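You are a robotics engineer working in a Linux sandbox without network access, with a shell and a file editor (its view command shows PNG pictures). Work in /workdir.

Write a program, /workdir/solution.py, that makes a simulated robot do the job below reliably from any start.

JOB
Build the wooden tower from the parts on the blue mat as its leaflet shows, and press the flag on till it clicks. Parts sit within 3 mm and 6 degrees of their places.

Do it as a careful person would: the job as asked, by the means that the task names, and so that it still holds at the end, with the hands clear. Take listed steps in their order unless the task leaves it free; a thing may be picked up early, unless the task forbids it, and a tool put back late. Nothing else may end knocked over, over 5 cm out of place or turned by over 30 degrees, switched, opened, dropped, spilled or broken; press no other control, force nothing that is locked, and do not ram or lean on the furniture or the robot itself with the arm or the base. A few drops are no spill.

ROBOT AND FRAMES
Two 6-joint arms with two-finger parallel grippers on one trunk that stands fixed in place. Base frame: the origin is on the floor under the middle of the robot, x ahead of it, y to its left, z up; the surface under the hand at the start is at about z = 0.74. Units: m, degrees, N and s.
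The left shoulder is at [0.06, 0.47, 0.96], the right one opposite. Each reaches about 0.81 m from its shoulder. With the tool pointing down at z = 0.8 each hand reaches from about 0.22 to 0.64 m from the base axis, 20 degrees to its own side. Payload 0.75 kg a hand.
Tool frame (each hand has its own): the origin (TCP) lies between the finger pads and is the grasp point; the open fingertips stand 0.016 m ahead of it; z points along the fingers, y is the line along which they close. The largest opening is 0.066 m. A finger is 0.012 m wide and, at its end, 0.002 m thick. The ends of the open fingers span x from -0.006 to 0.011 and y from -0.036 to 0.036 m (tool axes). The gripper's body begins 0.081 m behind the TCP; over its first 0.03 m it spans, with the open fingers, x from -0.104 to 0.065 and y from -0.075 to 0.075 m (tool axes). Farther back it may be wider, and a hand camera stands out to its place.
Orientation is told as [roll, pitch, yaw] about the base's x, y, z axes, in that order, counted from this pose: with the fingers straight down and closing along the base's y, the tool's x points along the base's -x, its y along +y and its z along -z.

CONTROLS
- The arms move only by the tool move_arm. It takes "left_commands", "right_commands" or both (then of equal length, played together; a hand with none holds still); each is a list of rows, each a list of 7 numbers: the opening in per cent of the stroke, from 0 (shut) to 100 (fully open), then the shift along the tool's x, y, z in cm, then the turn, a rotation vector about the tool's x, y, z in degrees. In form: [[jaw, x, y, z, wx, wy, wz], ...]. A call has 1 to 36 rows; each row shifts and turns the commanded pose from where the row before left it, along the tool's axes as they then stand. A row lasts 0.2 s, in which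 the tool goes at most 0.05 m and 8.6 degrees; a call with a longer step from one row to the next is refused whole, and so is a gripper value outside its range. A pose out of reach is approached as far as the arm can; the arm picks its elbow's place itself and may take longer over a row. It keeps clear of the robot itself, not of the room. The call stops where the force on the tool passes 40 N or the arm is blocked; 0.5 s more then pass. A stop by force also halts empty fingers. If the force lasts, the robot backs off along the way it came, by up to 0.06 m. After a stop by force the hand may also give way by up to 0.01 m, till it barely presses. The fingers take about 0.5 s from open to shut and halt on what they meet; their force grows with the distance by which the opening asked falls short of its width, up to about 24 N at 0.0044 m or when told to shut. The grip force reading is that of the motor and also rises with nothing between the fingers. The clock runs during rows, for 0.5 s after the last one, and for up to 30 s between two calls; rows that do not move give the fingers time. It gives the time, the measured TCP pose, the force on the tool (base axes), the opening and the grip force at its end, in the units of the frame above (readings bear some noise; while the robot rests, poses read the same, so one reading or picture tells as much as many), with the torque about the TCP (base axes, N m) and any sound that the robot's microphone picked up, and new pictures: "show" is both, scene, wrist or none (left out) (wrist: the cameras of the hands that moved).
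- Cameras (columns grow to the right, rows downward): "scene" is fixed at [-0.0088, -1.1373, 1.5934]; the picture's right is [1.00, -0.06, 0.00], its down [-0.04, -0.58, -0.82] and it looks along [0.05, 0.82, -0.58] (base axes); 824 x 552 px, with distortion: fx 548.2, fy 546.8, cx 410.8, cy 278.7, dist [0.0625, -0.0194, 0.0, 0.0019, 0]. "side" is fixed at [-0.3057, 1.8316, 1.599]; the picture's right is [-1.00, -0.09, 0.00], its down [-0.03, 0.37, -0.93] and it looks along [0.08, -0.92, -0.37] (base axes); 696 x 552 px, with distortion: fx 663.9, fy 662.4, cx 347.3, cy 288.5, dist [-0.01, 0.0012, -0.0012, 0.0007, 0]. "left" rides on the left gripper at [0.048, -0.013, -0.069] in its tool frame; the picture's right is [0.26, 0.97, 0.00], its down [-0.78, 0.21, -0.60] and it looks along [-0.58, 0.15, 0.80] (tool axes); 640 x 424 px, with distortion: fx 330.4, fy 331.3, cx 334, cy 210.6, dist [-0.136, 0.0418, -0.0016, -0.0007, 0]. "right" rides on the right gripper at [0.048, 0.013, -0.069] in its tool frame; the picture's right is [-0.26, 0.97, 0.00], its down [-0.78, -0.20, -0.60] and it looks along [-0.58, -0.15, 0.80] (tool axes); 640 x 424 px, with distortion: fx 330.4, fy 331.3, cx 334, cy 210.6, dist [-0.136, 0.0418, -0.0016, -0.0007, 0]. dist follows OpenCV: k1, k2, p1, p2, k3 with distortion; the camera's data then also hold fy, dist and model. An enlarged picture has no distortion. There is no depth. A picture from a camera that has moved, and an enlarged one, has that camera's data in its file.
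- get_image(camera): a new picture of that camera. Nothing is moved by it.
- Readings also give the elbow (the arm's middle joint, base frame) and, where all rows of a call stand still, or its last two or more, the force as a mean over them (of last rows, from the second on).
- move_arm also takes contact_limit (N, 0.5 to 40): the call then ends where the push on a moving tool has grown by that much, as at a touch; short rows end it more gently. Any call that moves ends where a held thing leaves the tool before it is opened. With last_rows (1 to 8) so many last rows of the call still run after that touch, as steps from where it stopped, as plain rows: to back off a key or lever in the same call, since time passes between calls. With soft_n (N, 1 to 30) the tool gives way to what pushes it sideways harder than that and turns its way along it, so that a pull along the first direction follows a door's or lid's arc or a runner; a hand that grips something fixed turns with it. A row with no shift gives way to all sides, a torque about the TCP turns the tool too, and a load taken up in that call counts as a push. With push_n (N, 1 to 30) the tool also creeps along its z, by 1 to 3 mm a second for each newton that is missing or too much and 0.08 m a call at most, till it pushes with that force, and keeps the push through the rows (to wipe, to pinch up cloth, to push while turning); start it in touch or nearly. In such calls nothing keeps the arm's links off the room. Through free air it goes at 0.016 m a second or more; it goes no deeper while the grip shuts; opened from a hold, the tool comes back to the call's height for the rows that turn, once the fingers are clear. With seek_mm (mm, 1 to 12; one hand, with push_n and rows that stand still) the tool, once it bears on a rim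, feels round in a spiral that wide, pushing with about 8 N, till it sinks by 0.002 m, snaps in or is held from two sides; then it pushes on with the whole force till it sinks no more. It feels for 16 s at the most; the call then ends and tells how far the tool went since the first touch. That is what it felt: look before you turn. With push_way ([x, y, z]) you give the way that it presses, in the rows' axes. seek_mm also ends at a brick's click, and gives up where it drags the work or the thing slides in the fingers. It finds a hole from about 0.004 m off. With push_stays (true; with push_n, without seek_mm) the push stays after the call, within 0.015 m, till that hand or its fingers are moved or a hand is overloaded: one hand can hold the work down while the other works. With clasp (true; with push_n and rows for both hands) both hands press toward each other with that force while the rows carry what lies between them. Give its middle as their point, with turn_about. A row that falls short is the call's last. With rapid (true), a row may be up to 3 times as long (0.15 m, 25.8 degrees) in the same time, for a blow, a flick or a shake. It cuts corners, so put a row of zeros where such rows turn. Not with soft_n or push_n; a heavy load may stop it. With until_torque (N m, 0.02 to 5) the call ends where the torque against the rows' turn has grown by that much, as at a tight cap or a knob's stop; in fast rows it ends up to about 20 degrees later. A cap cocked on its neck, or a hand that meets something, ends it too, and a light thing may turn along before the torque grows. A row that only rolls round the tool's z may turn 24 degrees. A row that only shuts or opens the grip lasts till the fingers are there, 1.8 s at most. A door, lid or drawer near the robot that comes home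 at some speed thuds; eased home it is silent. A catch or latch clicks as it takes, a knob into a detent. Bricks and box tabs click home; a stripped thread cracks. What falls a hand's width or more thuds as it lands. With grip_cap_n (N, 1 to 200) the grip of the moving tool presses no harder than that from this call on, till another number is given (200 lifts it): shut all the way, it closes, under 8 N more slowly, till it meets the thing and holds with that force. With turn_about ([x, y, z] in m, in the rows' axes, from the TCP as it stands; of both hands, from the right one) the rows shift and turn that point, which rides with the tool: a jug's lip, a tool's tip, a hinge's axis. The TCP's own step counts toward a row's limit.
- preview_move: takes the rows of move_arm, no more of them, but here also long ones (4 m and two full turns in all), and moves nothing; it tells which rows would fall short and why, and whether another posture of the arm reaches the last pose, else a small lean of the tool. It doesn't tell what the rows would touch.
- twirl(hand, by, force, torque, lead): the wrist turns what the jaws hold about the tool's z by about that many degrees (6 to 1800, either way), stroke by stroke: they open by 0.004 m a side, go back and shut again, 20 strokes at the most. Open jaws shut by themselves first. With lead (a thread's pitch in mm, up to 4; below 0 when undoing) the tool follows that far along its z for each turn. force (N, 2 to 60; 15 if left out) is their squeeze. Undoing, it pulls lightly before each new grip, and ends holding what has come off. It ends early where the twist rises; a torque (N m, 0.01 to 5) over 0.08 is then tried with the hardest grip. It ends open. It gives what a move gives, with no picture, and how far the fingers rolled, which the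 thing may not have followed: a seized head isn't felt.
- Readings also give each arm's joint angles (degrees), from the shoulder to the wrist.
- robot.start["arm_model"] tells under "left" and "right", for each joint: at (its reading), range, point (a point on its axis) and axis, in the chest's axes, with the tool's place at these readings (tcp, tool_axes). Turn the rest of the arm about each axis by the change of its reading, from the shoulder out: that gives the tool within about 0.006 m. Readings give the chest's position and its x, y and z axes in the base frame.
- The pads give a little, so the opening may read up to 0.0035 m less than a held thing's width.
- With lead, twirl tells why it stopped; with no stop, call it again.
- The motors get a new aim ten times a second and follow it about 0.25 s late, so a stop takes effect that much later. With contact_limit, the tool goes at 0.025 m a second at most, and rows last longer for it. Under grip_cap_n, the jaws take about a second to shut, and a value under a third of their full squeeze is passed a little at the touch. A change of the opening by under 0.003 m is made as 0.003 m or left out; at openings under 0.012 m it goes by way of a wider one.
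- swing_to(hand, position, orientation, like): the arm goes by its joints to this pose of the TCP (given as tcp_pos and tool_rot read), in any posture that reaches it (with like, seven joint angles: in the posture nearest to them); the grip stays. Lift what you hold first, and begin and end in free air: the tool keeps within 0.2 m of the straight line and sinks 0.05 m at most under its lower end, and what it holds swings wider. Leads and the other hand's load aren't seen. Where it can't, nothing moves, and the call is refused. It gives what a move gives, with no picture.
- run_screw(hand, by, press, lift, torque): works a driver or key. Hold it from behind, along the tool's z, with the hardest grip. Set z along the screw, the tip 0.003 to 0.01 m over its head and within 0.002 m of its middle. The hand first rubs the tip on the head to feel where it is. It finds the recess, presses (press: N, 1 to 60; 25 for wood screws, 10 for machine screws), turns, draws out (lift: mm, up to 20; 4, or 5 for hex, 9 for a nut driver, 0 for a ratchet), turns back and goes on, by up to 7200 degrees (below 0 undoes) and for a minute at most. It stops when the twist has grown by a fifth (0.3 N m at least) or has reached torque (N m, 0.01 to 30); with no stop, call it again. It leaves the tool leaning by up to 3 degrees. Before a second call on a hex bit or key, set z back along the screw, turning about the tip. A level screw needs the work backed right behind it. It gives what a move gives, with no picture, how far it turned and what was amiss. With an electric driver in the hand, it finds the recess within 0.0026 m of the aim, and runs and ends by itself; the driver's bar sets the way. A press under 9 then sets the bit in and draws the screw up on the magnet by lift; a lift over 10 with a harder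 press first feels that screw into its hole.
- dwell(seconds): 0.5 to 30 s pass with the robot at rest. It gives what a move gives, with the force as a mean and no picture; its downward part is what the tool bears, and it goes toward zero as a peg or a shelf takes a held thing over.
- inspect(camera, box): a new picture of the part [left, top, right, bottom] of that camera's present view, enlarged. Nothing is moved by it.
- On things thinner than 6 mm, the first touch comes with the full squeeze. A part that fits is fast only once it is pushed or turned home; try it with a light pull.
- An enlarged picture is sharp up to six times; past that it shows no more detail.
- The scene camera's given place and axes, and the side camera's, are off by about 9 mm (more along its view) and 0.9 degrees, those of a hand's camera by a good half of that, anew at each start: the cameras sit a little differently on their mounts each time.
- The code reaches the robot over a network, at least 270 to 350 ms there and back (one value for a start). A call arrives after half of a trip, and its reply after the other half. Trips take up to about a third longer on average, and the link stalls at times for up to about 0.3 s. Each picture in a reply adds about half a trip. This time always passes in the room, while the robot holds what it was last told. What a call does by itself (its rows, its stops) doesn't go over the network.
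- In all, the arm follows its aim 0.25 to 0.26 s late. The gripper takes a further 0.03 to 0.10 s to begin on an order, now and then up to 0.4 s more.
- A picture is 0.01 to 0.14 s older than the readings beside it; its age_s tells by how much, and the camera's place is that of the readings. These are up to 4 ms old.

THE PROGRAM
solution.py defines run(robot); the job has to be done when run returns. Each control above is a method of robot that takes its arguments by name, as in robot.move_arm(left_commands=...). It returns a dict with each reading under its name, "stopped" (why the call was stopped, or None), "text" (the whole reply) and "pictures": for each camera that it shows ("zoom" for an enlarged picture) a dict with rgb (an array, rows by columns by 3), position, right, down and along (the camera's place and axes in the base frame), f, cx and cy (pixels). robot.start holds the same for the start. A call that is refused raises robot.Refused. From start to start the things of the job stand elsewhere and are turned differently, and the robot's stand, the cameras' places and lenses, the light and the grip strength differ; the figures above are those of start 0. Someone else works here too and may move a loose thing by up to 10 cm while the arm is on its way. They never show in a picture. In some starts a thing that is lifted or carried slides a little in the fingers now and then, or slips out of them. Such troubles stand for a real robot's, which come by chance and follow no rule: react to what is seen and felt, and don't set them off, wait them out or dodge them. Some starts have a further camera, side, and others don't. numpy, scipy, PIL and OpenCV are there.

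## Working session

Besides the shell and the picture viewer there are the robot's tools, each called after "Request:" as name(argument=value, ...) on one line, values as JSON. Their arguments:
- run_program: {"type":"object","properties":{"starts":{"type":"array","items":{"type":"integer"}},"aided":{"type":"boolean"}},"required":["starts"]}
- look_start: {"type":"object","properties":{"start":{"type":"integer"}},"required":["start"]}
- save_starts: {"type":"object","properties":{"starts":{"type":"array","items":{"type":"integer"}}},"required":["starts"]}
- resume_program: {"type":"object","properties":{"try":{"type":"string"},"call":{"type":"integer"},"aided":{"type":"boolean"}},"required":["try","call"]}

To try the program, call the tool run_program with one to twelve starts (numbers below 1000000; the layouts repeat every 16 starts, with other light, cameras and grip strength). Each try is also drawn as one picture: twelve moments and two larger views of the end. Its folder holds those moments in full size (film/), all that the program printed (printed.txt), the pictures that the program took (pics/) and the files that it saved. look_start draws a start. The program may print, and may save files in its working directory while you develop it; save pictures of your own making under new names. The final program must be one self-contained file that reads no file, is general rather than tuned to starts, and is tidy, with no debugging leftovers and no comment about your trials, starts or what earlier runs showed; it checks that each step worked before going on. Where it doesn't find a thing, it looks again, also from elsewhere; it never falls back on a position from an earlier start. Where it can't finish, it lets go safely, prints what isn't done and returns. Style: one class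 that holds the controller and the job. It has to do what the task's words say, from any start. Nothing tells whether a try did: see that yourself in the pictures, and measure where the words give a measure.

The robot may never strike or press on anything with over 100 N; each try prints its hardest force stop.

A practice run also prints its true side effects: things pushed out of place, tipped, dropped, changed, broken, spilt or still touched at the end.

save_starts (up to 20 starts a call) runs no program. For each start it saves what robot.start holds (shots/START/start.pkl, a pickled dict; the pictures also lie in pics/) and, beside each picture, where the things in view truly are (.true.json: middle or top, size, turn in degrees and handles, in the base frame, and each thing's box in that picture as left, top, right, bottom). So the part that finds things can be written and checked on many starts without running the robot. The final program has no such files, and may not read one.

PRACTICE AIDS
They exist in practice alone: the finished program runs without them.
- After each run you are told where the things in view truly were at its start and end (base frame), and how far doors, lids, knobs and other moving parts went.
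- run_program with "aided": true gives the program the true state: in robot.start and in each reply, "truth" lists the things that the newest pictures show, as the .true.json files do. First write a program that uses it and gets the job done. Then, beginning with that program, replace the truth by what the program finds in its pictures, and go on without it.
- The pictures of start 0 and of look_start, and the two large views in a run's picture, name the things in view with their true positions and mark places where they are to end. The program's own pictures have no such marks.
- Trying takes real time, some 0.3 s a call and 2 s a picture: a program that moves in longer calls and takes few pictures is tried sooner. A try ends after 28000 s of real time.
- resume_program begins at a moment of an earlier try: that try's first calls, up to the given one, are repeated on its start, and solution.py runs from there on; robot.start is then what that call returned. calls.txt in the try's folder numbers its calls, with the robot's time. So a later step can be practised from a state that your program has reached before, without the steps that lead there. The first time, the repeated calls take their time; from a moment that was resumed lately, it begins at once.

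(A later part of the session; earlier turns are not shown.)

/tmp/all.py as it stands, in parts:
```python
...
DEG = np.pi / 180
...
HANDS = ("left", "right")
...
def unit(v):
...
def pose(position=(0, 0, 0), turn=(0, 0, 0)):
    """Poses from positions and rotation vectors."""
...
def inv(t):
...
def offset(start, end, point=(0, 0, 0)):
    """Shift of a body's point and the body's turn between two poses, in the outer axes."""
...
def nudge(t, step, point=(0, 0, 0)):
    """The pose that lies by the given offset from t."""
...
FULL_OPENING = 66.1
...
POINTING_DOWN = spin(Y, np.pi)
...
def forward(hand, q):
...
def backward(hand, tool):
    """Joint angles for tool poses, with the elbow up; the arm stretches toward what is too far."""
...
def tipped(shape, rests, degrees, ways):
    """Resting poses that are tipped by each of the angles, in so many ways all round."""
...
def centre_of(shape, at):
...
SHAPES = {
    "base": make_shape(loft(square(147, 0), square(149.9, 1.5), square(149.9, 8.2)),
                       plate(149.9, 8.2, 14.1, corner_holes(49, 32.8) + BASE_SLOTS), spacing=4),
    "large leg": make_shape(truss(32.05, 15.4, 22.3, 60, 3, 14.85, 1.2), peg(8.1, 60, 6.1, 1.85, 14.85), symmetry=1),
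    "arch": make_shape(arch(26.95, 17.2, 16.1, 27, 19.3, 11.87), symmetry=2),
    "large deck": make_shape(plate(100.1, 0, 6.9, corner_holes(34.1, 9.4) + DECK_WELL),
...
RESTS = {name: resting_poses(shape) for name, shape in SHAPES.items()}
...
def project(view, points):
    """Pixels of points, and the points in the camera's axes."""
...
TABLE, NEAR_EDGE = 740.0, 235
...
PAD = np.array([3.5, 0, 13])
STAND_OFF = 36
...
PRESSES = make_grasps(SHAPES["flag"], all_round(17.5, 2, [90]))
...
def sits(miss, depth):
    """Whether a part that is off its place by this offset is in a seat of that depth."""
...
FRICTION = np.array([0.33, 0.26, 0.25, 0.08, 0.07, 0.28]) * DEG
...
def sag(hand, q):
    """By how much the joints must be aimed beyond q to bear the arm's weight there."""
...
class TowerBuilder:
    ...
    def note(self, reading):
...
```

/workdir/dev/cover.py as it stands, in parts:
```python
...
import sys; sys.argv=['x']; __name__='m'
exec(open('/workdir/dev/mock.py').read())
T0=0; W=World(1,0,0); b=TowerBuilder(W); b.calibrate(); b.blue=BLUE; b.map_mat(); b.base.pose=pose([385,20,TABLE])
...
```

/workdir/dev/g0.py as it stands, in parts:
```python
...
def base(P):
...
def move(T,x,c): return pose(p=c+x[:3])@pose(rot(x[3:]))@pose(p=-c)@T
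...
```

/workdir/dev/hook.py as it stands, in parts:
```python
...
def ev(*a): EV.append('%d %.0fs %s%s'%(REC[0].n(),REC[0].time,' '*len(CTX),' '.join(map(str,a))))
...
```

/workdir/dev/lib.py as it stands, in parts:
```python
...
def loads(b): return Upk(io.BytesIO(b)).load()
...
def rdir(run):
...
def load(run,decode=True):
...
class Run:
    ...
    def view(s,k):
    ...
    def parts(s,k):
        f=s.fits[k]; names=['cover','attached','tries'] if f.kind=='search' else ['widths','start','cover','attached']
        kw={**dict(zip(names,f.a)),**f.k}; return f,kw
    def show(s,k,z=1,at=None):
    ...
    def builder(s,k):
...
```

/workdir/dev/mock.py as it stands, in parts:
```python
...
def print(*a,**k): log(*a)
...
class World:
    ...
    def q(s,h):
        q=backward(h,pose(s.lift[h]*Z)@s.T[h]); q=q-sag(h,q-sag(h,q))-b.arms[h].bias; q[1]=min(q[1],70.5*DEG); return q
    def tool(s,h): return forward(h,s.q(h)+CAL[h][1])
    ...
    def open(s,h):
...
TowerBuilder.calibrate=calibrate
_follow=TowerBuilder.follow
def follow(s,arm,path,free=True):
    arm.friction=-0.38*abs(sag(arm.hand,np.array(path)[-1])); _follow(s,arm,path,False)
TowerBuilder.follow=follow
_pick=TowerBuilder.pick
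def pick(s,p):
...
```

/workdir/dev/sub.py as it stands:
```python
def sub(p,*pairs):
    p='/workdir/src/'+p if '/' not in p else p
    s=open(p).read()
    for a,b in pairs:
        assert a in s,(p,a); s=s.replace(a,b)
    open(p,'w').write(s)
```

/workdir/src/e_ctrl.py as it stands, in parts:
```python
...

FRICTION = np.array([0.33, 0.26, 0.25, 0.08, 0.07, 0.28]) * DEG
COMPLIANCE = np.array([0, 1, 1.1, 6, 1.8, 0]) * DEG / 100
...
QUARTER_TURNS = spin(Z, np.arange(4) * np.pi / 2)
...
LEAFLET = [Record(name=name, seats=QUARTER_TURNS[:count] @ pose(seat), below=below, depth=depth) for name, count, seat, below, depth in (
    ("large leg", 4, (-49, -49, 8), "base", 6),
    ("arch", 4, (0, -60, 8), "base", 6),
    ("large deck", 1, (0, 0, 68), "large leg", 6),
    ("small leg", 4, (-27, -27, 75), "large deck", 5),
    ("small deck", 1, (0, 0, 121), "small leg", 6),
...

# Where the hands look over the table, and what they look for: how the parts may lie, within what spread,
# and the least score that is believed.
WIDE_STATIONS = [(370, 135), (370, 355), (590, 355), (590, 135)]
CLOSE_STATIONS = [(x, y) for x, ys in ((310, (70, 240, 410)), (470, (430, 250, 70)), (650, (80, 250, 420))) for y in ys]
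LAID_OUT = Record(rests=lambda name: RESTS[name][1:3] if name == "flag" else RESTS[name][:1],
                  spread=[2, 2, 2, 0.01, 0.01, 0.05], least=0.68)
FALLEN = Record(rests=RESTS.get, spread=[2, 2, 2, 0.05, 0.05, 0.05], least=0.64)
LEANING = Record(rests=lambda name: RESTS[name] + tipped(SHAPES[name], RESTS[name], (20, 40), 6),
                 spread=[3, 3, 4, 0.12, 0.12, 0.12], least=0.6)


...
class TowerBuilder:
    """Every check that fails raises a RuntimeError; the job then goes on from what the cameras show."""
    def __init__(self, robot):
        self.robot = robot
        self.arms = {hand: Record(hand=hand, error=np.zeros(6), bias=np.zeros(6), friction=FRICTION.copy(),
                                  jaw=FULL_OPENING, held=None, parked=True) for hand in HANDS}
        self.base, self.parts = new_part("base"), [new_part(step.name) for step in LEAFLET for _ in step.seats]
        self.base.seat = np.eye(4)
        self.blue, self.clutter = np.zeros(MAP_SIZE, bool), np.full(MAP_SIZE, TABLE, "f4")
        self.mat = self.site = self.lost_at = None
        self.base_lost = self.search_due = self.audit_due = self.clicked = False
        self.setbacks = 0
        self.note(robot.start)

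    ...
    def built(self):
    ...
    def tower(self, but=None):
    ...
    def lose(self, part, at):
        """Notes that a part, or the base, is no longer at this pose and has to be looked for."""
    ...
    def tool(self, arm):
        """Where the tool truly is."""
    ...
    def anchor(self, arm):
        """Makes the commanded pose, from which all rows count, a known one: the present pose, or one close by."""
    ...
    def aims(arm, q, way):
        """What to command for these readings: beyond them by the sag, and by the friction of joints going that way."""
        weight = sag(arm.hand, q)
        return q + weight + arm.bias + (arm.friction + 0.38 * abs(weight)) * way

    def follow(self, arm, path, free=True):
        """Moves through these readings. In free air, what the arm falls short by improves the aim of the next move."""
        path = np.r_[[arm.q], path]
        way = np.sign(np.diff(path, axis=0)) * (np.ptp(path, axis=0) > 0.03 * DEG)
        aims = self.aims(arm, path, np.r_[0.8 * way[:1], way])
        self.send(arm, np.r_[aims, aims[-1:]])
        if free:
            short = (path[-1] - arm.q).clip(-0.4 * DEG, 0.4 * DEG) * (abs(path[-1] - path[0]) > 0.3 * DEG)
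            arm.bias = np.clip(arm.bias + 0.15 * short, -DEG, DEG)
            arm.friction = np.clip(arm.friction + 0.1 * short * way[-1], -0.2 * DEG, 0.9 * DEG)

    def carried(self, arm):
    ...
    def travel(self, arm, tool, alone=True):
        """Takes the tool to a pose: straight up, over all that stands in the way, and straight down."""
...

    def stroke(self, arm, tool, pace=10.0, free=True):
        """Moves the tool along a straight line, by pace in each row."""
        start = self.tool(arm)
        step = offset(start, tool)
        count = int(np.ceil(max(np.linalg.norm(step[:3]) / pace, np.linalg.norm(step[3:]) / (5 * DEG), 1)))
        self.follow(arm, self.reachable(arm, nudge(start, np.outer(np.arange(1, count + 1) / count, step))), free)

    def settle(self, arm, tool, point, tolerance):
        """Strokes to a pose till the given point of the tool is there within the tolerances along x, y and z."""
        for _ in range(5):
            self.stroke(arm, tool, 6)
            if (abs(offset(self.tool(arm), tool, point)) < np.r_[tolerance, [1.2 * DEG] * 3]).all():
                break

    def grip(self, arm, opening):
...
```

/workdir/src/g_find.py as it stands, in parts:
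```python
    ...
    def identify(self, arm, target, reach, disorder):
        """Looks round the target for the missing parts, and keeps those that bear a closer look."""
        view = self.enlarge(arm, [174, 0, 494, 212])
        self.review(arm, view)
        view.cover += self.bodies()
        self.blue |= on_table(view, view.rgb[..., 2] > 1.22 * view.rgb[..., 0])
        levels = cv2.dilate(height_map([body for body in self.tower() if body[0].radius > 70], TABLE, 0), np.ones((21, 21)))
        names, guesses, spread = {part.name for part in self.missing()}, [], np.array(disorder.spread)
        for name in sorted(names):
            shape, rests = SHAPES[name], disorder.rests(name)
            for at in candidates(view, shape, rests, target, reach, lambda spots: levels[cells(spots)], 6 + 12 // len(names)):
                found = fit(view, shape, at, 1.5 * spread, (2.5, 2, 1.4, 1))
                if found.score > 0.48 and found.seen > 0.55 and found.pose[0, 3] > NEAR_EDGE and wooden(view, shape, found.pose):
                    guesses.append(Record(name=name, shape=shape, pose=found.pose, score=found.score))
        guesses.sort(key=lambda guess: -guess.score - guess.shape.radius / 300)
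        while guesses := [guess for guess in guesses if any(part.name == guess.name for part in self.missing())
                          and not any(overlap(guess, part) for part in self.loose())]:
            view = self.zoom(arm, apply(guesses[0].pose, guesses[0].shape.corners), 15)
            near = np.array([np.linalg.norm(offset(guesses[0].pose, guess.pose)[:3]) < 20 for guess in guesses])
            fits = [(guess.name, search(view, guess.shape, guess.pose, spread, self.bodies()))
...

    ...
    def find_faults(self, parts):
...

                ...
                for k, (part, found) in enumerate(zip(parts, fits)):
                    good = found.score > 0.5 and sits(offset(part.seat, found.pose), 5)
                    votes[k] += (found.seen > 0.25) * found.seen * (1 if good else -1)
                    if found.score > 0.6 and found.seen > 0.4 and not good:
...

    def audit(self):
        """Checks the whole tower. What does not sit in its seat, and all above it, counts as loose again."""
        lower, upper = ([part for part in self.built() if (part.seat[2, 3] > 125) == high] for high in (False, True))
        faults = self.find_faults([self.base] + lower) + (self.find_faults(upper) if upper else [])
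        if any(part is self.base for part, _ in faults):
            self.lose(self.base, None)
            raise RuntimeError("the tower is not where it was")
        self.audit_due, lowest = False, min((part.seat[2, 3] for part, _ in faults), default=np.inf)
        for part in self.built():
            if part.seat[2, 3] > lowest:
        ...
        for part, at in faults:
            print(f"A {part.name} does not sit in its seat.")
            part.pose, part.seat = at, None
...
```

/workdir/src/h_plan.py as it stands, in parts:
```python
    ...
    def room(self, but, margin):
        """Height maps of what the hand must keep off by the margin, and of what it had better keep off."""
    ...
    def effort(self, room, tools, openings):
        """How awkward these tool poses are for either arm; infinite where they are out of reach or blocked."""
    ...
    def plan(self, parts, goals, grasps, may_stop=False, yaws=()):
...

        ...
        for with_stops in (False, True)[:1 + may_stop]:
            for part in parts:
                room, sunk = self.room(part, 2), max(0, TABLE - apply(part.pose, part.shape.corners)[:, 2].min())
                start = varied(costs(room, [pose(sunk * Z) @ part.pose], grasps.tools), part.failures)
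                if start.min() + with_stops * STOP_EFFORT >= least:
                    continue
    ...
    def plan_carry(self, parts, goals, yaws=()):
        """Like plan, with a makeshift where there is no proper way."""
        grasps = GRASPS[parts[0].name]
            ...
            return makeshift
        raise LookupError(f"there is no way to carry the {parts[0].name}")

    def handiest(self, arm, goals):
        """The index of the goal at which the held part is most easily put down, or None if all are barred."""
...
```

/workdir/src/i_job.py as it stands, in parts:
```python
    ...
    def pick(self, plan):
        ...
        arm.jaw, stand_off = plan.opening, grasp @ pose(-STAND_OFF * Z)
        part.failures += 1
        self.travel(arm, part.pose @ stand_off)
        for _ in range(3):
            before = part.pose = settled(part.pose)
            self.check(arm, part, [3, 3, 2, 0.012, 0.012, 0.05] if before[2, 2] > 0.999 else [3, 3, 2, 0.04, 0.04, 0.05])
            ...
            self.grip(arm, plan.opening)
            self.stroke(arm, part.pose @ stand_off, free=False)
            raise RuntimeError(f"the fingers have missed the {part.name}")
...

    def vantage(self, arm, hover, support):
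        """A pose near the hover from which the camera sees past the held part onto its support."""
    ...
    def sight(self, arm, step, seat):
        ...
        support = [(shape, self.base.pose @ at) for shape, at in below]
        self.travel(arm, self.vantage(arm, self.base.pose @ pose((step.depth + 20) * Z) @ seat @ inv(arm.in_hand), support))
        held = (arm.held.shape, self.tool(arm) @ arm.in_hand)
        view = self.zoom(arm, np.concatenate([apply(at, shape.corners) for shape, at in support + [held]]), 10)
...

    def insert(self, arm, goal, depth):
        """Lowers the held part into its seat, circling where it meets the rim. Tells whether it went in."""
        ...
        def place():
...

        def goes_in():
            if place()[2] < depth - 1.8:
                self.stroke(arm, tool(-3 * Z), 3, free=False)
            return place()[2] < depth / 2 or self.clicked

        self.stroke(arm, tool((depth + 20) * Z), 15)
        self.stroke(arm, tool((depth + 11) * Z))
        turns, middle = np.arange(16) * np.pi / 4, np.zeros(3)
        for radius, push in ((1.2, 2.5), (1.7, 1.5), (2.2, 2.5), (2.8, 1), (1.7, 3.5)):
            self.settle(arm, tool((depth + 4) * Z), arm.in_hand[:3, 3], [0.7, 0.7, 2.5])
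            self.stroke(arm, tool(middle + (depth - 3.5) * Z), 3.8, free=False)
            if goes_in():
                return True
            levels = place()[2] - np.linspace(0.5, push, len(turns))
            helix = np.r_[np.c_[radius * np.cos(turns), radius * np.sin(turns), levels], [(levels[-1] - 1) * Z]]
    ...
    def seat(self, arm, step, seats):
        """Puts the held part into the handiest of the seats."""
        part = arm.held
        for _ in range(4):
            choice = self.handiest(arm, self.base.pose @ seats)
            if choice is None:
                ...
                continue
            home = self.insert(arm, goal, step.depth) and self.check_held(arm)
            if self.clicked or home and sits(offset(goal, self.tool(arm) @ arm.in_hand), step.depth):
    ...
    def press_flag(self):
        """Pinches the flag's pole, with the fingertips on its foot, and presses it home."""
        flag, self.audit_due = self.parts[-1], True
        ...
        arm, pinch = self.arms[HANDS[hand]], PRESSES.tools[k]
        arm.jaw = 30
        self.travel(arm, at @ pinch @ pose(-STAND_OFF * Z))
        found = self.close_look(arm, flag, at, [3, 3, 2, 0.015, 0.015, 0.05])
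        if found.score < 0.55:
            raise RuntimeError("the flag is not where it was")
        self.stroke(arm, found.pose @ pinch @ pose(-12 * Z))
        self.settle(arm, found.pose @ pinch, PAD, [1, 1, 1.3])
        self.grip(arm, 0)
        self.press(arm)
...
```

```bash
cd /workdir && cat > /tmp/t12.py <<'E'
exec(open('/workdir/dev/lib.py').read())
out={}
for s in (49,50,52,54,56,57,58,59,60,61,62,63):
 R=Run('25.%d'%s); ctx={}
 cur=None
 for l in open(R.dir+'/ev.txt'):
    w=l.split()
    if len(w)>2 and w[2] in('insert','pick','release','set_down','press','slide_base','leave_seated','sight','audit','CHECKPOINT'): cur=w[2]; ctx[int(w[0])+1]=cur
 for H in HANDS:
    mv={i:(q0,path,aim,q) for hand,q0,path,aim,q,i in R.moves if hand==H}
    T=None; rows=[]; cur=None
    for i,(n,kw,r) in enumerate(R.L):
        cur=ctx.get(i,cur)
        if n=='swing_to' and kw['hand']==H:
            T=pose(np.array(kw['position'])*1000,Rotation.from_euler('xyz',kw['orientation'],degrees=True).as_rotvec())@POINTING_DOWN
        if n=='move_arm' and H+'_commands' in kw:
            for row in np.array(kw[H+'_commands']):
                T=T@pose(row[1:4].round(2)*10,row[4:].round(2)*DEG)
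            if i in mv and not (s==61 and H=='left' and i>440):
                q0,path,aim,q=mv[i]; P=np.r_[[q0],path]
                rows.append(dict(i=i,ctx=cur,P=P,cmd=backward(H,T),q=q,aim=aim,w=r[H+'_width']))
    out[s,H]=rows
pickle.dump(out,open('/tmp/moves25.pkl','wb'))
E
python3 /tmp/t12.py; cat > /tmp/t13.py <<'E'
exec(open('/workdir/dev/lib.py').read())
out=pickle.load(open('/tmp/moves25.pkl','rb'))
for (s,H),rows in out.items():
    line=[]
    for j in range(6):
        A=[];y=[]
        for r in rows:
            d=np.diff(r['P'][:,j])
            if r['ctx'] in('insert','press','slide_base','release','set_down') or abs(d[-1])<0.3*DEG or abs(d[-3:].sum())<1*DEG: continue
            w=sag(H,r['q'])[j]; way=np.sign(d[-1])
            A.append([1,way]); y.append((r['cmd'][j]-r['q'][j]-w-.38*abs(w)*way)/DEG)
        A,y=np.array(A),np.array(y); x=np.linalg.lstsq(A,y,rcond=None)[0]; e=y-A@x
        line.append('%5.2f %4.2f (%.2f)'%(x[0],x[1],e.std()))
    print(s,H[0],' | '.join(line))
E
python3 /tmp/t13.py
```

```text
49 l  0.00 0.24 (0.10) | -0.06 0.31 (0.11) |  0.05 0.26 (0.20) | -0.05 0.08 (0.17) | -0.04 0.10 (0.19) | -0.04 0.37 (0.19)
49 r -0.03 0.33 (0.12) | -0.08 0.29 (0.11) |  0.05 0.19 (0.19) |  0.06 0.07 (0.18) | -0.06 0.03 (0.21) | -0.03 0.27 (0.21)
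50 l  0.01 0.28 (0.15) | -0.07 0.29 (0.19) |  0.06 0.16 (0.36) | -0.02 0.08 (0.17) | -0.03 0.10 (0.27) | -0.06 0.22 (0.23)
50 r -0.04 0.30 (0.14) | -0.08 0.25 (0.14) |  0.05 0.12 (0.26) |  0.03 0.02 (0.17) | -0.04 0.10 (0.24) | -0.04 0.27 (0.22)
52 l  0.01 0.28 (0.15) | -0.02 0.29 (0.26) |  0.05 0.05 (0.48) | -0.15 0.03 (0.42) | -0.04 0.03 (0.31) |  0.07 0.25 (0.36)
52 r -0.06 0.26 (0.20) | -0.04 0.22 (0.36) |  0.10 0.17 (0.70) |  0.02 -0.01 (0.15) |  0.05 0.09 (0.31) | -0.01 0.25 (0.26)
54 l  0.04 0.25 (0.14) | -0.03 0.28 (0.21) | -0.03 0.22 (0.41) | -0.15 0.06 (0.23) | -0.02 0.11 (0.27) | -0.02 0.30 (0.22)
54 r -0.01 0.31 (0.14) | -0.03 0.27 (0.18) |  0.05 0.24 (0.33) | -0.06 0.06 (0.16) | -0.02 0.10 (0.27) |  0.06 0.26 (0.21)
56 l  0.02 0.26 (0.15) | -0.05 0.24 (0.18) |  0.07 0.21 (0.33) | -0.02 0.06 (0.16) | -0.10 0.10 (0.27) |  0.01 0.34 (0.21)
56 r  0.03 0.29 (0.15) | -0.10 0.30 (0.20) |  0.05 0.26 (0.38) |  0.02 0.05 (0.12) | -0.05 0.11 (0.24) |  0.04 0.22 (0.21)
57 l  0.05 0.34 (0.15) | -0.05 0.32 (0.15) |  0.03 0.15 (0.26) |  0.01 0.05 (0.15) | -0.03 0.10 (0.23) | -0.03 0.27 (0.19)
57 r -0.01 0.26 (0.13) | -0.09 0.31 (0.17) |  0.05 0.32 (0.36) | -0.05 0.03 (0.15) | -0.04 0.11 (0.25) |  0.03 0.37 (0.22)
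58 l  0.02 0.26 (0.11) | -0.06 0.25 (0.20) |  0.06 0.24 (0.37) |  0.05 0.05 (0.14) | -0.04 0.08 (0.26) | -0.06 0.29 (0.18)
58 r -0.04 0.34 (0.18) | -0.04 0.33 (0.18) | -0.04 0.28 (0.29) |  0.09 0.02 (0.18) | -0.02 0.09 (0.26) | -0.05 0.24 (0.24)
59 l  0.14 0.37 (0.19) | -0.06 0.35 (0.20) | -0.01 0.31 (0.31) | -0.10 0.05 (0.18) | -0.04 0.08 (0.24) |  0.01 0.24 (0.24)
59 r -0.03 0.25 (0.15) | -0.04 0.28 (0.18) | -0.01 0.19 (0.33) |  0.04 0.09 (0.21) | -0.05 0.09 (0.23) | -0.01 0.27 (0.20)
60 l  0.05 0.27 (0.18) | -0.04 0.27 (0.20) |  0.04 0.27 (0.37) | -0.05 0.02 (0.26) | -0.08 0.10 (0.26) | -0.00 0.29 (0.27)
60 r -0.05 0.30 (0.17) | -0.07 0.29 (0.23) |  0.04 0.27 (0.42) |  0.05 0.04 (0.19) | -0.08 0.10 (0.27) |  0.01 0.35 (0.22)
61 l  0.02 0.35 (0.18) | -0.02 0.28 (0.25) |  0.00 0.29 (0.42) | -0.10 0.03 (0.22) | -0.05 0.08 (0.32) | -0.00 0.32 (0.25)
61 r -0.03 0.31 (0.17) | -0.06 0.28 (0.20) |  0.04 0.26 (0.39) |  0.03 0.01 (0.19) | -0.03 0.05 (0.25) | -0.06 0.30 (0.24)
62 l  0.01 0.30 (0.11) | -0.01 0.27 (0.17) |  0.04 0.24 (0.33) | -0.04 0.06 (0.17) | -0.10 0.10 (0.25) | -0.04 0.30 (0.20)
62 r -0.03 0.39 (0.15) | -0.08 0.32 (0.19) |  0.05 0.18 (0.32) |  0.01 0.08 (0.17) | -0.07 0.09 (0.23) |  0.02 0.27 (0.21)
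63 l  0.04 0.26 (0.17) | -0.05 0.28 (0.24) |  0.04 0.14 (0.47) | -0.12 0.07 (0.20) | -0.07 0.03 (0.31) |  0.01 0.28 (0.24)
63 r -0.01 0.34 (0.19) | -0.02 0.30 (0.23) | -0.00 0.23 (0.35) |  0.02 0.01 (0.22) | -0.01 0.11 (0.23) |  0.02 0.35 (0.26)
```

```bash
cd /workdir && cat > /tmp/t14.py <<'E'
exec(open('/workdir/dev/lib.py').read())
out=pickle.load(open('/tmp/moves25.pkl','rb'))
sel=[]
for (s,H),rows in out.items():
    k=0; last=None
    for r in rows:
        k=k+1 if r['ctx']==last else 0; last=r['ctx']
        if np.ptp(r['P'],axis=0).max()<10*DEG and (r['ctx']=='pick' or r['ctx']=='insert' and 0<k<3): sel.append((s,H,r))
def pred(H,r,F,c=.38,b=0):
    w=sag(H,r['q']); f=F+c*abs(w); m=r['cmd']-w-b
    return np.clip(r['P'][0],m-f,m+f)
def ev(F,c=.38,b=0,rows=sel):
    return np.array([offset(forward(H,pred(H,r,F,c,b)),forward(H,r['q']),PAD)*U for s,H,r in rows])
e=ev(FRICTION); print(len(sel),'rms',np.sqrt((e**2).mean(0)),'mean',e.mean(0),'p90',np.percentile(abs(e),90,axis=0),'p99',np.percentile(abs(e),99,axis=0))
for j in range(6):
    A=[];y=[]
    for s,H,r in sel:
        d=r['q'][j]-r['P'][0,j]
        if abs(d)>0.1*DEG:
            w=sag(H,r['q'])[j]; way=np.sign(d); A.append([1,way]); y.append((r['cmd'][j]-r['q'][j]-w-.38*abs(w)*way)/DEG)
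    A,y=np.array(A),np.array(y); x=np.linalg.lstsq(A,y,rcond=None)[0]; print(j,len(y),x,(y-A@x).std(),np.percentile(y-A@x,[5,25,75,95]))
E
python3 /tmp/t14.py
```

```text
1399 rms [0.84 0.87 1.14 0.19 0.18 0.16] mean [-0.03  0.02  0.1   0.01  0.02 -0.  ] p90 [1.32 1.37 1.76 0.3  0.29 0.27] p99 [2.72 2.76 3.77 0.59 0.5  0.41]
0 616 [-0.    0.28] 0.11381920736543377 [-0.16 -0.07  0.07  0.17]
1 1207 [0.03 0.24] 0.20655643815936064 [-0.27 -0.12  0.1   0.29]
2 1186 [0.02 0.18] 0.333156722374275 [-0.54 -0.18  0.2   0.5 ]
3 905 [-0.02 -0.02] 0.19935434829210488 [-0.34 -0.12  0.12  0.32]
4 1332 [-0.1   0.02] 0.27279409394656345 [-0.45 -0.18  0.18  0.45]
5 1004 [0.   0.22] 0.23069955127791297 [-0.36 -0.14  0.15  0.36]
```

```bash
cd /workdir && cat > /tmp/t15.py <<'E'
exec(open('/workdir/dev/lib.py').read())
out=pickle.load(open('/tmp/moves25.pkl','rb'))
seqs=[]
for (s,H),rows in out.items():
    k=0; last=None
    for r in rows:
        k=k+1 if r['ctx']==last else 0; last=r['ctx']
        if k==0: seqs.append([])
        if (r['ctx']=='pick' and k>0 or r['ctx']=='insert' and k<3): seqs[-1].append((H,r))
seqs=[q for q in seqs if len(q)>1]
F0=np.array([.29,.26,.2,.03,.05,.25])*DEG
for q in seqs:
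    for H,r in q: r['sag']=sag(H,r['q']); r['J']=offset(forward(H,r['q']),forward(H,r['q']+1e-6*np.eye(6)),PAD).T/1e-6
def run(F,gb,gf):
    E=[]
    for q in seqs:
        b=np.zeros(6); df=np.zeros(6)
        for k,(H,r) in enumerate(q):
            w=r['sag']; f=F+.38*abs(w)+df; m=r['cmd']-w-b; p=np.clip(r['P'][0],m-f,m+f); e=p-r['q']; way=np.sign(p-r['P'][0])
            if k: E.append(r['J']@e*U)
            b=b+gb*e; df=df+gf*e*way
    E=np.array(E); return np.sqrt((E**2).mean(0)),np.percentile(np.linalg.norm(E[:,:2],axis=1),[50,90])
for gb,gf in ((0,0),(.3,0),(.5,0),(.7,0),(1,0),(0,.3),(0,.5),(.3,.3),(.5,.2),(.4,.4)): print(gb,gf,*run(F0,gb,gf))
print(*run(FRICTION,.5,0))
E
python3 /tmp/t15.py
```

```text
0 0 [0.96 0.9  1.36 0.2  0.19 0.17] [0.84 1.85]
0.3 0 [0.91 0.91 1.34 0.19 0.18 0.17] [0.8  1.86]
0.5 0 [0.93 0.99 1.39 0.2  0.19 0.17] [0.81 2.03]
0.7 0 [0.98 1.1  1.46 0.21 0.2  0.19] [0.87 2.12]
1 0 [1.1  1.3  1.64 0.24 0.23 0.21] [0.97 2.38]
0 0.3 [1.05 0.99 1.54 0.22 0.2  0.18] [0.89 2.16]
0 0.5 [1.19 1.13 1.78 0.25 0.23 0.2 ] [0.96 2.52]
0.3 0.3 [1.02 1.   1.52 0.22 0.2  0.18] [0.86 2.09]
0.5 0.2 [0.99 1.03 1.46 0.21 0.2  0.18] [0.83 2.08]
0.4 0.4 [1.11 1.1  1.64 0.23 0.22 0.19] [0.92 2.26]
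[0.95 1.05 1.43 0.21 0.19 0.18] [0.84 2.15]
```

```bash
cd /workdir && cat > /tmp/t4.py <<'E'
exec(open('/workdir/dev/lib.py').read())
for s in (49,50,54,57,58,59,60,61,62,63):
    d=loads(open(rdir('25.%d'%s)+'/dbg.pkl','rb').read())
    for k,f in enumerate(d['fits']):
        if f.ctx=='examine' and f.kind=='refit' and f.r.seen>.25 and f.shape in(SHAPES['dome'],) and f.r.score>0:
            o=offset(f.guess,f.r.pose,f.shape.centre)*U
            if np.linalg.norm(o[:3])>1.0 or f.r.score<.6: print(s,f.i,'dome %.2f %.2f'%(f.r.score,f.r.seen),o.round(1))
    print(s,'flag',[(f.i,round(f.r.score,2),(offset(f.guess,f.r.pose)*U).round(1)[[0,1,2,5]].tolist()) for f in d['fits'] if f.ctx=='examine' and f.kind=='refit' and f.shape is SHAPES['flag'] and f.r.score>.5][:4])
E
python3 /tmp/t4.py 2>&1 | sed 's/np.float64//g'
```

```text
Traceback (most recent call last):
  File "/tmp/t4.py", line 5, in <module>
    if f.ctx=='examine' and f.kind=='refit' and f.r.seen>.25 and f.shape in(SHAPES['dome'],) and f.r.score>0:
                                                                 ^^^^^^^^^^^^^^^^^^^^^^^^^^^
ValueError: operands could not be broadcast together with shapes (624,3) (1316,3) 
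```

```bash
cd /workdir && sed -i "s/f.shape in(SHAPES\['dome'\],)/f.shape is SHAPES['dome']/" /tmp/t4.py && python3 /tmp/t4.py 2>&1 | sed 's/np.float64//g'
```

```text
49 flag [(665, (0.78), [0.4, -0.7, 0.2, -1.2]), (668, (0.76), [0.5, 0.0, 0.3, -1.2]), (691, (0.76), [0.2, -0.3, -0.2, -0.9]), (694, (0.75), [0.2, 0.2, -0.1, -0.9])]
50 flag [(601, (0.74), [-0.3, -0.0, 0.3, -0.3]), (604, (0.75), [0.3, -0.4, 0.1, -0.1]), (631, (0.72), [-2.1, -2.1, -2.2, -16.5]), (634, (0.8), [1.3, -2.1, -2.0, -17.3])]
54 701 dome 0.67 0.57 [ 2.4  3.   1.7  5.5 -3.4  0.4]
54 704 dome 0.70 0.55 [-1.3  1.8  0.8  3.6  1.   1.4]
54 707 dome 0.50 0.44 [-0.   0.5 -0.4  0.2  0.  -0. ]
54 710 dome 0.45 0.44 [ 0.2 -0.3  0.2 -0.1 -0.  -0.1]
54 743 dome 0.72 0.56 [ 2.4  3.3  2.   4.7 -1.3 -0.3]
54 746 dome 0.67 0.55 [-1.4  1.5  0.9  0.8 -0.9  0.8]
54 749 dome 0.65 0.55 [ 0.4  2.9  1.5  3.1 -1.8  1.2]
54 752 dome 0.58 0.53 [-0.2  2.6  1.5  2.1 -2.3  0.3]
54 flag [(701, (0.77), [-0.4, -0.2, 0.2, -0.0]), (704, (0.76), [0.4, -0.3, 0.1, -0.4]), (707, (0.8), [-0.3, -0.4, 0.0, -0.5]), (710, (0.78), [0.2, -0.6, -0.1, 0.7])]
57 flag [(689, (0.72), [0.3, -0.6, 0.3, -0.2]), (692, (0.78), [0.4, 0.1, 0.2, -0.2]), (716, (0.71), [1.0, -0.9, -1.6, -13.5]), (719, (0.77), [0.1, 0.1, -0.6, -13.7])]
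58 flag [(696, (0.74), [0.3, -0.6, 0.5, 1.1]), (699, (0.77), [0.6, 0.2, 0.0, 1.0]), (723, (0.73), [2.3, -2.0, -2.5, 18.3]), (726, (0.75), [1.4, 1.0, -2.0, 17.9])]
59 flag [(760, (0.68), [0.3, -0.2, 0.1, -0.3]), (763, (0.77), [0.3, 0.7, 0.2, -0.0]), (790, (0.65), [0.0, -0.4, -0.3, 2.2]), (793, (0.78), [0.2, 0.4, -0.3, 2.9])]
60 flag [(1385, (0.72), [-0.4, 0.1, 0.2, 1.5]), (1388, (0.76), [0.7, -0.0, 0.2, 1.6]), (1413, (0.67), [-3.7, -2.1, -2.6, 14.4]), (1416, (0.79), [1.8, -1.8, -1.8, 20.5])]
61 811 dome 0.58 1.00 [-0.  -0.2  0.3 -0.  -0.2  0. ]
61 flag [(847, (0.68), [0.2, -0.3, 0.6, 2.4]), (850, (0.76), [0.7, 0.6, 0.0, 3.8]), (872, (0.71), [-0.2, 0.2, 0.0, 2.8]), (875, (0.76), [0.2, 0.8, -0.4, 3.6])]
62 flag [(695, (0.76), [0.4, 0.1, 0.1, -0.6]), (698, (0.77), [0.2, 1.0, 0.4, -0.9]), (723, (0.74), [-0.2, 0.5, 0.4, -4.1]), (726, (0.77), [2.2, 2.1, -2.3, -8.8])]
63 flag [(752, (0.77), [0.2, -0.2, 0.1, 0.5]), (755, (0.78), [0.5, 0.8, -0.0, 1.2]), (780, (0.76), [-0.1, 0.4, 0.0, 3.0]), (783, (0.78), [0.7, 0.7, -0.5, 4.7])]
```

```bash
cd /workdir && grep -n "^70[0-9] .*dome\|^71[0-9] .*dome" runs/025_start54/ev.txt | cut -c1-130; ids=$(grep "^70[147] .*refit dome" runs/025_start54/ev.txt | sed -E 's/.*#([0-9]+).*/\1/' | tr '\n' ' '); echo $ids; cat > /tmp/t16.py <<E
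exec(open('/workdir/dev/lib.py').read())
R=Run('25.54'); ims=[]
for k in [int(x) for x in "$ids".split()]:
    f=R.fits[k]; v=R.view(k); c=project(v,centre_of(f.shape,f.guess))[0].astype(int)
    for im in (cv2.resize(v.rgb,None,fx=3,fy=3,interpolation=cv2.INTER_CUBIC).clip(0,255).astype('u1'),R.show(k,3)):
        ims.append(im[max(0,3*c[1]-170):3*c[1]+110,max(0,3*c[0]-130):3*c[0]+130])
H=min(i.shape[0] for i in ims); cv2.imwrite('/workdir/pics/m.png',np.hstack([i[:H] for i in ims])[...,::-1])
E
python3 /tmp/t16.py
```

```text
705:701 1824s    #584 examine refit dome sc 0.67 seen 0.57 [ 2.4  3.   1.7  5.5 -3.4  0.4]
707:704 1836s    #591 examine refit dome sc 0.70 seen 0.55 [-1.3  1.8  0.8  3.6  1.   1.4]
709:707 1848s    #598 examine refit dome sc 0.50 seen 0.44 [-0.   0.5 -0.4  0.2  0.  -0. ]
711:710 1862s    #605 examine refit dome sc 0.45 seen 0.44 [ 0.2 -0.3  0.2 -0.1 -0.  -0.1]
584 591 598Traceback (most recent call last):
  File "/tmp/t16.py", line 5, in <module>
    for im in (cv2.resize(v.rgb,None,fx=3,fy=3,interpolation=cv2.INTER_CUBIC).clip(0,255).astype('u1'),R.show(k,3)):
                                                                                                       ~~~~~~^^^^^
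  File "<string>", line 47, in show
TypeError: 'float' object is not iterable
```

View /workdir/pics/m.png

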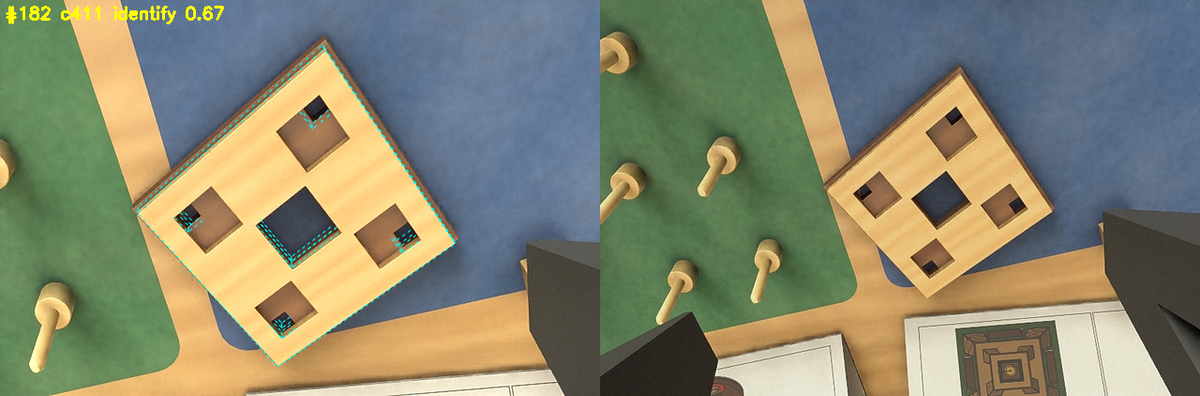

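```bash
cd /workdir && python3 - <<'E'
exec(open('/workdir/dev/sub.py').read())
sub('dev/lib.py',("names=['cover','attached','tries'] if f.kind=='search' else","names=['cover','attached','tries'] if f.kind=='search' else ['disturbed','cover','enough'] if f.kind=='refit' else"))
E
python3 /tmp/t16.py
```

```text
(no output)
```

View /workdir/pics/m.png

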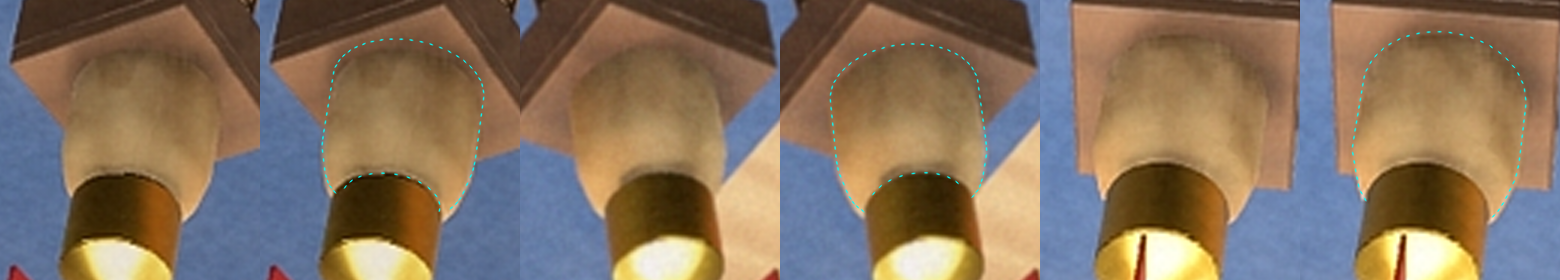

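```bash
cd /workdir && cat > /tmp/e2.py <<'E'
exec(open('/workdir/dev/sub.py').read())
sub('e_ctrl.py',
('FRICTION = np.array([0.33, 0.26, 0.25, 0.08, 0.07, 0.28]) * DEG','FRICTION = np.array([0.29, 0.27, 0.21, 0.04, 0.06, 0.26]) * DEG'),
('''Record(hand=hand, error=np.zeros(6), bias=np.zeros(6), friction=FRICTION.copy(),
                                  jaw=FULL_OPENING, held=None, parked=True) for hand in HANDS}''',
 '''Record(hand=hand, error=np.zeros(6), jaw=FULL_OPENING, held=None, parked=True) for hand in HANDS}'''),
('return q + weight + arm.bias + (arm.friction + 0.38 * abs(weight)) * way','return q + weight + (FRICTION + 0.38 * abs(weight)) * way'),
('''    def follow(self, arm, path, free=True):
        """Moves through these readings. In free air, what the arm falls short by improves the aim of the next move."""''',
'''    def follow(self, arm, path):
        """Moves through these readings."""'''),
('''        if free:
            short = (path[-1] - arm.q).clip(-0.4 * DEG, 0.4 * DEG) * (abs(path[-1] - path[0]) > 0.3 * DEG)
            arm.bias = np.clip(arm.bias + 0.15 * short, -DEG, DEG)
            arm.friction = np.clip(arm.friction + 0.1 * short * way[-1], -0.2 * DEG, 0.9 * DEG)
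''',''),
('def stroke(self, arm, tool, pace=10.0, free=True):','def stroke(self, arm, tool, pace=10.0):'),
('/ count, step))), free)','/ count, step))))'),
('''        """Strokes to a pose till the given point of the tool is there within the tolerances along x, y and z."""
        for _ in range(5):
            self.stroke(arm, tool, 6)
            if (abs(offset(self.tool(arm), tool, point)) < np.r_[tolerance, [1.2 * DEG] * 3]).all():
                break
''','''        """Strokes to a pose till a point of the tool is there within the tolerances. Returns by how much it is not."""
        beyond = np.zeros(6)
        for k in range(5):
            self.stroke(arm, nudge(tool, beyond, point), 6)
            miss = offset(self.tool(arm), tool, point)
            if (abs(miss) < np.r_[tolerance, [1.2 * DEG] * 3]).all():
                break
            beyond[:3] += 0.5 * (k > 0) * miss[:3].clip(-1.5, 1.5)
        return np.linalg.norm(miss[:3])
'''),
('''LAID_OUT = Record(rests=lambda name: RESTS[name][1:3] if name == "flag" else RESTS[name][:1],
                  spread=[2, 2, 2, 0.01, 0.01, 0.05], least=0.68)
FALLEN = Record(rests=RESTS.get, spread=[2, 2, 2, 0.05, 0.05, 0.05], least=0.64)
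LEANING = Record(rests=lambda name: RESTS[name] + tipped(SHAPES[name], RESTS[name], (20, 40), 6),
                 spread=[3, 3, 4, 0.12, 0.12, 0.12], least=0.6)
''','''LAID_OUT = Record(rests=lambda name: [RESTS[name][1:3] if name == "flag" else RESTS[name][:1]],
                  spread=[2, 2, 2, 0.01, 0.01, 0.05], least=0.68)
FALLEN = Record(rests=lambda name: [[rest] for rest in RESTS[name]], spread=[2, 2, 2, 0.05, 0.05, 0.05], least=0.64)
LEANING = Record(rests=lambda name: [[rest] + tipped(SHAPES[name], [rest], (20, 40), 6) for rest in RESTS[name]],
                 spread=[3, 3, 4, 0.12, 0.12, 0.12], least=0.6)
'''),
('# Where the hands look over the table, and what they look for: how the parts may lie, within what spread,\n# and the least score that is believed.',
 '# Where the hands look over the table, and what they look for: groups of ways in which a part may lie,\n# within what spread, and the least score that is believed.'),
)
sub('g_find.py',
('''        for name in sorted(names):
            shape, rests = SHAPES[name], disorder.rests(name)
''','''        for name, shape, rests in [(name, SHAPES[name], rests) for name in sorted(names) for rests in disorder.rests(name)]:
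'''),
('''                    guesses.append(Record(name=name, shape=shape, pose=found.pose, score=found.score))''',
 '''                    guesses.append(Record(name=name, shape=shape, centre=centre_of(shape, found.pose), **vars(found)))'''),
('''np.array([np.linalg.norm(offset(guesses[0].pose, guess.pose)[:3]) < 20 for guess in guesses])''',
 '''np.array([np.linalg.norm(guess.centre - guesses[0].centre) < 20 for guess in guesses])'''),
('''                    good = found.score > 0.5 and sits(offset(part.seat, found.pose), 5)
''','''                    miss = offset(part.seat, found.pose, part.shape.centre)
                    good = found.score > 0.5 and sits(miss, 5) and np.linalg.norm(miss[:3]) < 1.7
'''),
('''        self.audit_due, lowest = False, min((part.seat[2, 3] for part, _ in faults), default=np.inf)
''','''        sound = [part.seat[2, 3] for part in self.built() if all(part is not other for other, _ in faults)]
        faults = [(part, at) for part, at in faults if part.seat[:2, 3].any() or part.seat[2, 3] > max(sound, default=0)]
        self.audit_due, lowest = False, min((part.seat[2, 3] for part, _ in faults), default=np.inf)
'''),
('''        """Checks the whole tower. What does not sit in its seat, and all above it, counts as loose again."""
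''','''        """Checks the whole tower. What does not sit in its seat, and all above it, counts as loose again.

        A part in the tower's middle passes if one above it does.
        """
'''),
('print(f"A {part.name} does not sit in its seat.")','print(f"Not in its seat: {part.name}")'),
)
sub('h_plan.py',
('''        raise LookupError(f"there is no way to carry the {parts[0].name}")''',
'''        for part in parts:
            part.failures += 1
            self.lose(part, part.pose)
        raise (RuntimeError if parts[0].failures < 5 else LookupError)(f"there is no way to carry the {parts[0].name}")'''),
('"""Like plan, with a makeshift where there is no proper way."""','"""Like plan, with a makeshift where there is no proper way. Failing that, the parts are looked for anew."""'),
)
s=open('/workdir/src/i_job.py').read().replace(', free=False','')
open('/workdir/src/i_job.py','w').write(s)
sub('i_job.py',
('''        part.failures += 1
        self.travel(arm, part.pose @ stand_off)
''','''        part.failures += 1
        self.anchor(arm)
        self.travel(arm, part.pose @ stand_off)
'''),
('''    def vantage(self, arm, hover, support):''','''    def way_in(self, step, seat, height):
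        """The shift from a seat to this height over its rim. An arch comes in from outside, past the leaning legs."""
        outward = self.base.pose[:3, :3] @ unit(seat[:3, 3] * [1, 1, 0]) * (step.name == "arch")
        return pose((step.depth + height) * Z + 0.9 * (height - 4) * outward)

    def vantage(self, arm, hover, support):'''),
('''        self.travel(arm, self.vantage(arm, self.base.pose @ pose((step.depth + 20) * Z) @ seat @ inv(arm.in_hand), support))
''','''        hover = self.way_in(step, seat, 20) @ self.base.pose @ seat @ inv(arm.in_hand)
        self.travel(arm, self.vantage(arm, hover, support))
'''),
('''    def insert(self, arm, goal, depth):''','''    def insert(self, arm, step, goal):'''),
('''        def goes_in():
            if place()[2] < depth - 1.8:
                self.stroke(arm, tool(-3 * Z), 3)
            return place()[2] < depth / 2 or self.clicked

        self.stroke(arm, tool((depth + 20) * Z), 15)
        self.stroke(arm, tool((depth + 11) * Z))
        turns, middle = np.arange(16) * np.pi / 4, np.zeros(3)
        for radius, push in ((1.2, 2.5), (1.7, 1.5), (2.2, 2.5), (2.8, 1), (1.7, 3.5)):
            self.settle(arm, tool((depth + 4) * Z), arm.in_hand[:3, 3], [0.7, 0.7, 2.5])
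            self.stroke(arm, tool(middle + (depth - 3.5) * Z), 3.8)
            if goes_in():
                return True
''','''        def goes_in(slack):
            if place()[2] < depth - 1.8:
                self.stroke(arm, tool(-3 * Z), 3)
            return place()[2] < min(slack, depth / 2) or self.clicked

        depth, turns, middle = step.depth, np.arange(16) * np.pi / 4, np.zeros(3)
        for height, pace in ((20, 15), (11, 10)):
            self.stroke(arm, self.way_in(step, arm.seat, height) @ tool(0 * Z), pace)
        for radius, push, slack in ((1.2, 2.5, 1.5), (1.7, 1.5, 1.9), (2.2, 2.5, 2.3), (2.8, 1, 2.7), (1.7, 3.5, 3.1)):
            if self.settle(arm, tool((depth + 4) * Z), arm.in_hand[:3, 3], [0.7, 0.7, 2.5]) > 4:
                break
            self.stroke(arm, tool(middle + (depth - 3.5) * Z), 3.8)
            if goes_in(slack):
                return True
'''),
('''            if goes_in():
                return True
''','''            if goes_in(slack):
                return True
'''),
('''        for _ in range(4):
            choice = self.handiest(arm, self.base.pose @ seats)''','''        for _ in range(3):
            choice = self.handiest(arm, self.base.pose @ seats)'''),
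('self.insert(arm, goal, step.depth) and','self.insert(arm, step, goal) and'),
('''            self.stroke(arm, pose((step.depth + 12) * Z) @ self.tool(arm), 5)
''','''            lowest = pose((goal - self.tool(arm) @ arm.in_hand)[2, 3] * Z) @ self.tool(arm)
            for height in (4, 20):
                self.stroke(arm, self.way_in(step, arm.seat, height) @ lowest, 5)
'''),
('''        arm.jaw = 30
        self.travel(arm, at @ pinch @ pose(-STAND_OFF * Z))''','''        arm.jaw = 30
        self.anchor(arm)
        self.travel(arm, at @ pinch @ pose(-STAND_OFF * Z))'''),
('''        self.stroke(arm, found.pose @ pinch @ pose(-12 * Z))
        self.settle(arm, found.pose @ pinch, PAD, [1, 1, 1.3])
''','''        at[:3, 3] = found.pose[:3, 3]
        self.stroke(arm, at @ pinch @ pose(-12 * Z))
        if self.settle(arm, at @ pinch, PAD, [1, 1, 1.3]) > 4:
            self.stroke(arm, at @ pinch @ pose(-STAND_OFF * Z))
            raise RuntimeError("the fingers do not get to the flag")
'''),
('''"""Pinches the flag's pole, with the fingertips on its foot, and presses it home."""''','''"""Pinches the flag's pole square to its cloth, with the fingertips on its foot, and presses it home."""'''),
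)
sub('dev/mock.py',
('-b.arms[h].bias',''),
('''_follow=TowerBuilder.follow
def follow(s,arm,path,free=True):
    arm.friction=-0.38*abs(sag(arm.hand,np.array(path)[-1])); _follow(s,arm,path,False)
TowerBuilder.follow=follow
''','''TowerBuilder.aims=staticmethod(lambda arm,q,way: q+sag(arm.hand,q))
'''))
E
python3 /tmp/e2.py; grep -n "free" src/*.py | grep -v "free place\|free room\|free seat\|\[free\]\|free = " ; cat > /tmp/t17.py <<'E'
exec(open('/workdir/dev/lib.py').read())
R=Run('25.49'); b=R.builder(len(R.check)-3); print(len(b.built()),len(PRESSES.tools))
flag=b.parts[-1]
for x in (270,300,330,355,385,415,450,480,520):
    line=[]
    for y in (-110,-60,-20,20,60,110,160):
        c=[]
        for base_yaw in (-.3,0,.3):
            b.base.pose=pose([x,y,TABLE],base_yaw*Z); room=b.room(flag,2)
            c+=[b.effort(room,b.base.pose@t@LEAFLET[-1].seats[0]@PRESSES.tools,PRESSES.openings).min() for t in QUARTER_TURNS]
        c=np.array(c); line.append('%4.1f/%4.1f(%d)'%(c.min(),c[np.isfinite(c)].max(initial=0),np.isinf(c).sum()))
    print(x,' '.join(line))
E
python3 /tmp/t17.py
```

```text
20 40
270  0.3/ 0.3(0)  0.4/ 0.4(0)  0.4/ 0.8(0)  0.4/ 0.7(0)  0.3/ 0.4(0)  0.3/ 0.3(0)  0.3/ 0.3(0)
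300  0.3/ 0.4(0)  0.4/ 0.5(0)  0.5/ 1.1(0)  0.5/ 1.1(0)  0.4/ 0.5(0)  0.3/ 0.4(0)  0.3/ 0.3(0)
330  0.4/ 0.4(0)  0.4/ 0.6(0)  0.7/ 1.3(0)  0.7/ 1.3(0)  0.4/ 0.5(0)  0.3/ 0.4(0)  0.3/ 0.3(0)
355  0.4/ 0.5(0)  0.5/ 0.8(0)  0.7/ 1.4(0)  0.7/ 1.4(0)  0.5/ 0.8(0)  0.4/ 0.4(0)  0.3/ 0.3(0)
385  0.4/ 0.5(0)  0.7/ 1.2(0)  0.9/ 1.6(0)  0.9/ 1.6(0)  0.7/ 1.1(0)  0.4/ 0.5(0)  0.4/ 0.4(0)
415  0.5/ 0.7(0)  0.8/ 1.6(0)  1.3/ 2.1(0)  1.3/ 2.1(0)  0.8/ 1.6(0)  0.5/ 0.7(0)  0.4/ 0.4(0)
450  0.7/ 1.3(0)  1.3/ 2.4(0)  1.4/ 2.3(0)  1.5/ 2.3(0)  1.2/ 2.4(0)  0.7/ 1.2(0)  0.4/ 0.6(0)
480  0.9/ 2.3(0)  1.4/ 3.3(0)  2.1/ 3.1(0)  2.1/ 3.1(0)  1.4/ 3.3(0)  0.9/ 2.2(0)  0.7/ 1.2(0)
520  1.4/ 4.6(0)  2.1/ 4.5(0)  2.5/ 3.9(0)  2.5/ 3.9(0)  2.1/ 4.5(0)  1.3/ 4.6(0)  0.9/ 3.3(0)
```

```bash
cd /workdir && cat > /tmp/e3.py <<'E'
exec(open('/workdir/dev/sub.py').read())
sub('g_find.py',
('''        sound = [part.seat[2, 3] for part in self.built() if all(part is not other for other, _ in faults)]
        faults = [(part, at) for part, at in faults if part.seat[:2, 3].any() or part.seat[2, 3] > max(sound, default=0)]
''',''),
('''        A part in the tower's middle passes if one above it does.
''','''        Too little of the dome shows under the flag, so the flag stands for both.
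'''),
('''        lower, upper = ([part for part in self.built() if (part.seat[2, 3] > 125) == high] for high in (False, True))
''','''        showing = [part for part in self.built() if part.name != "dome" or self.parts[-1].seat is None]
        lower, upper = ([part for part in showing if (part.seat[2, 3] > 125) == high] for high in (False, True))
'''))
E
python3 /tmp/e3.py; cat > /tmp/t18.py <<'E'
exec(open('/workdir/dev/lib.py').read())
R=Run('25.52'); b=R.builder(17); L=load('25.52')
class Rep(Replay):
    def __getattr__(s,name):
        def call(**kw):
            s.i+=1; print(s.i,name,s.L[s.i][0]); return s.L[s.i][2]
        return call
b.robot=Rep(L); b.robot.i=409; b.note(L[409][2]); arm=b.arms['right']
t=time.time(); b.identify(arm,b.lost_at,150,FALLEN); print(time.time()-t)
d=[p for p in b.parts if p.name=='large deck'][0]; print(d.pose)
E
python3 /tmp/t18.py; (python3 dev/mock.py 0 3 > /tmp/m1.txt 2>&1 &  python3 dev/mock.py 3 6 0.08 0.05 > /tmp/m2.txt 2>&1; wait; cat /tmp/m1.txt /tmp/m2.txt)
```

```text
410 inspect inspect
411 inspect inspect
2.5513458251953125
[[   0.91   -0.42   -0.01  620.64]
 [   0.42    0.91   -0.01 -179.37]
 [   0.01    0.      1.    739.62]
 [   0.      0.      0.      1.  ]]
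seed 0 OK picks 23 hits 0 setbacks 1 cpu 45 | 
seed 1 OK picks 25 hits 0 setbacks 1 cpu 48 | 
seed 2 OK picks 27 hits 0 setbacks 0 cpu 73 | 
seed 3 OK picks 25 hits 0 setbacks 2 cpu 50 | 
seed 4 OK picks 37 hits 0 setbacks 4 cpu 115 | 
seed 5 OK picks 28 hits 0 setbacks 0 cpu 68 | 
```

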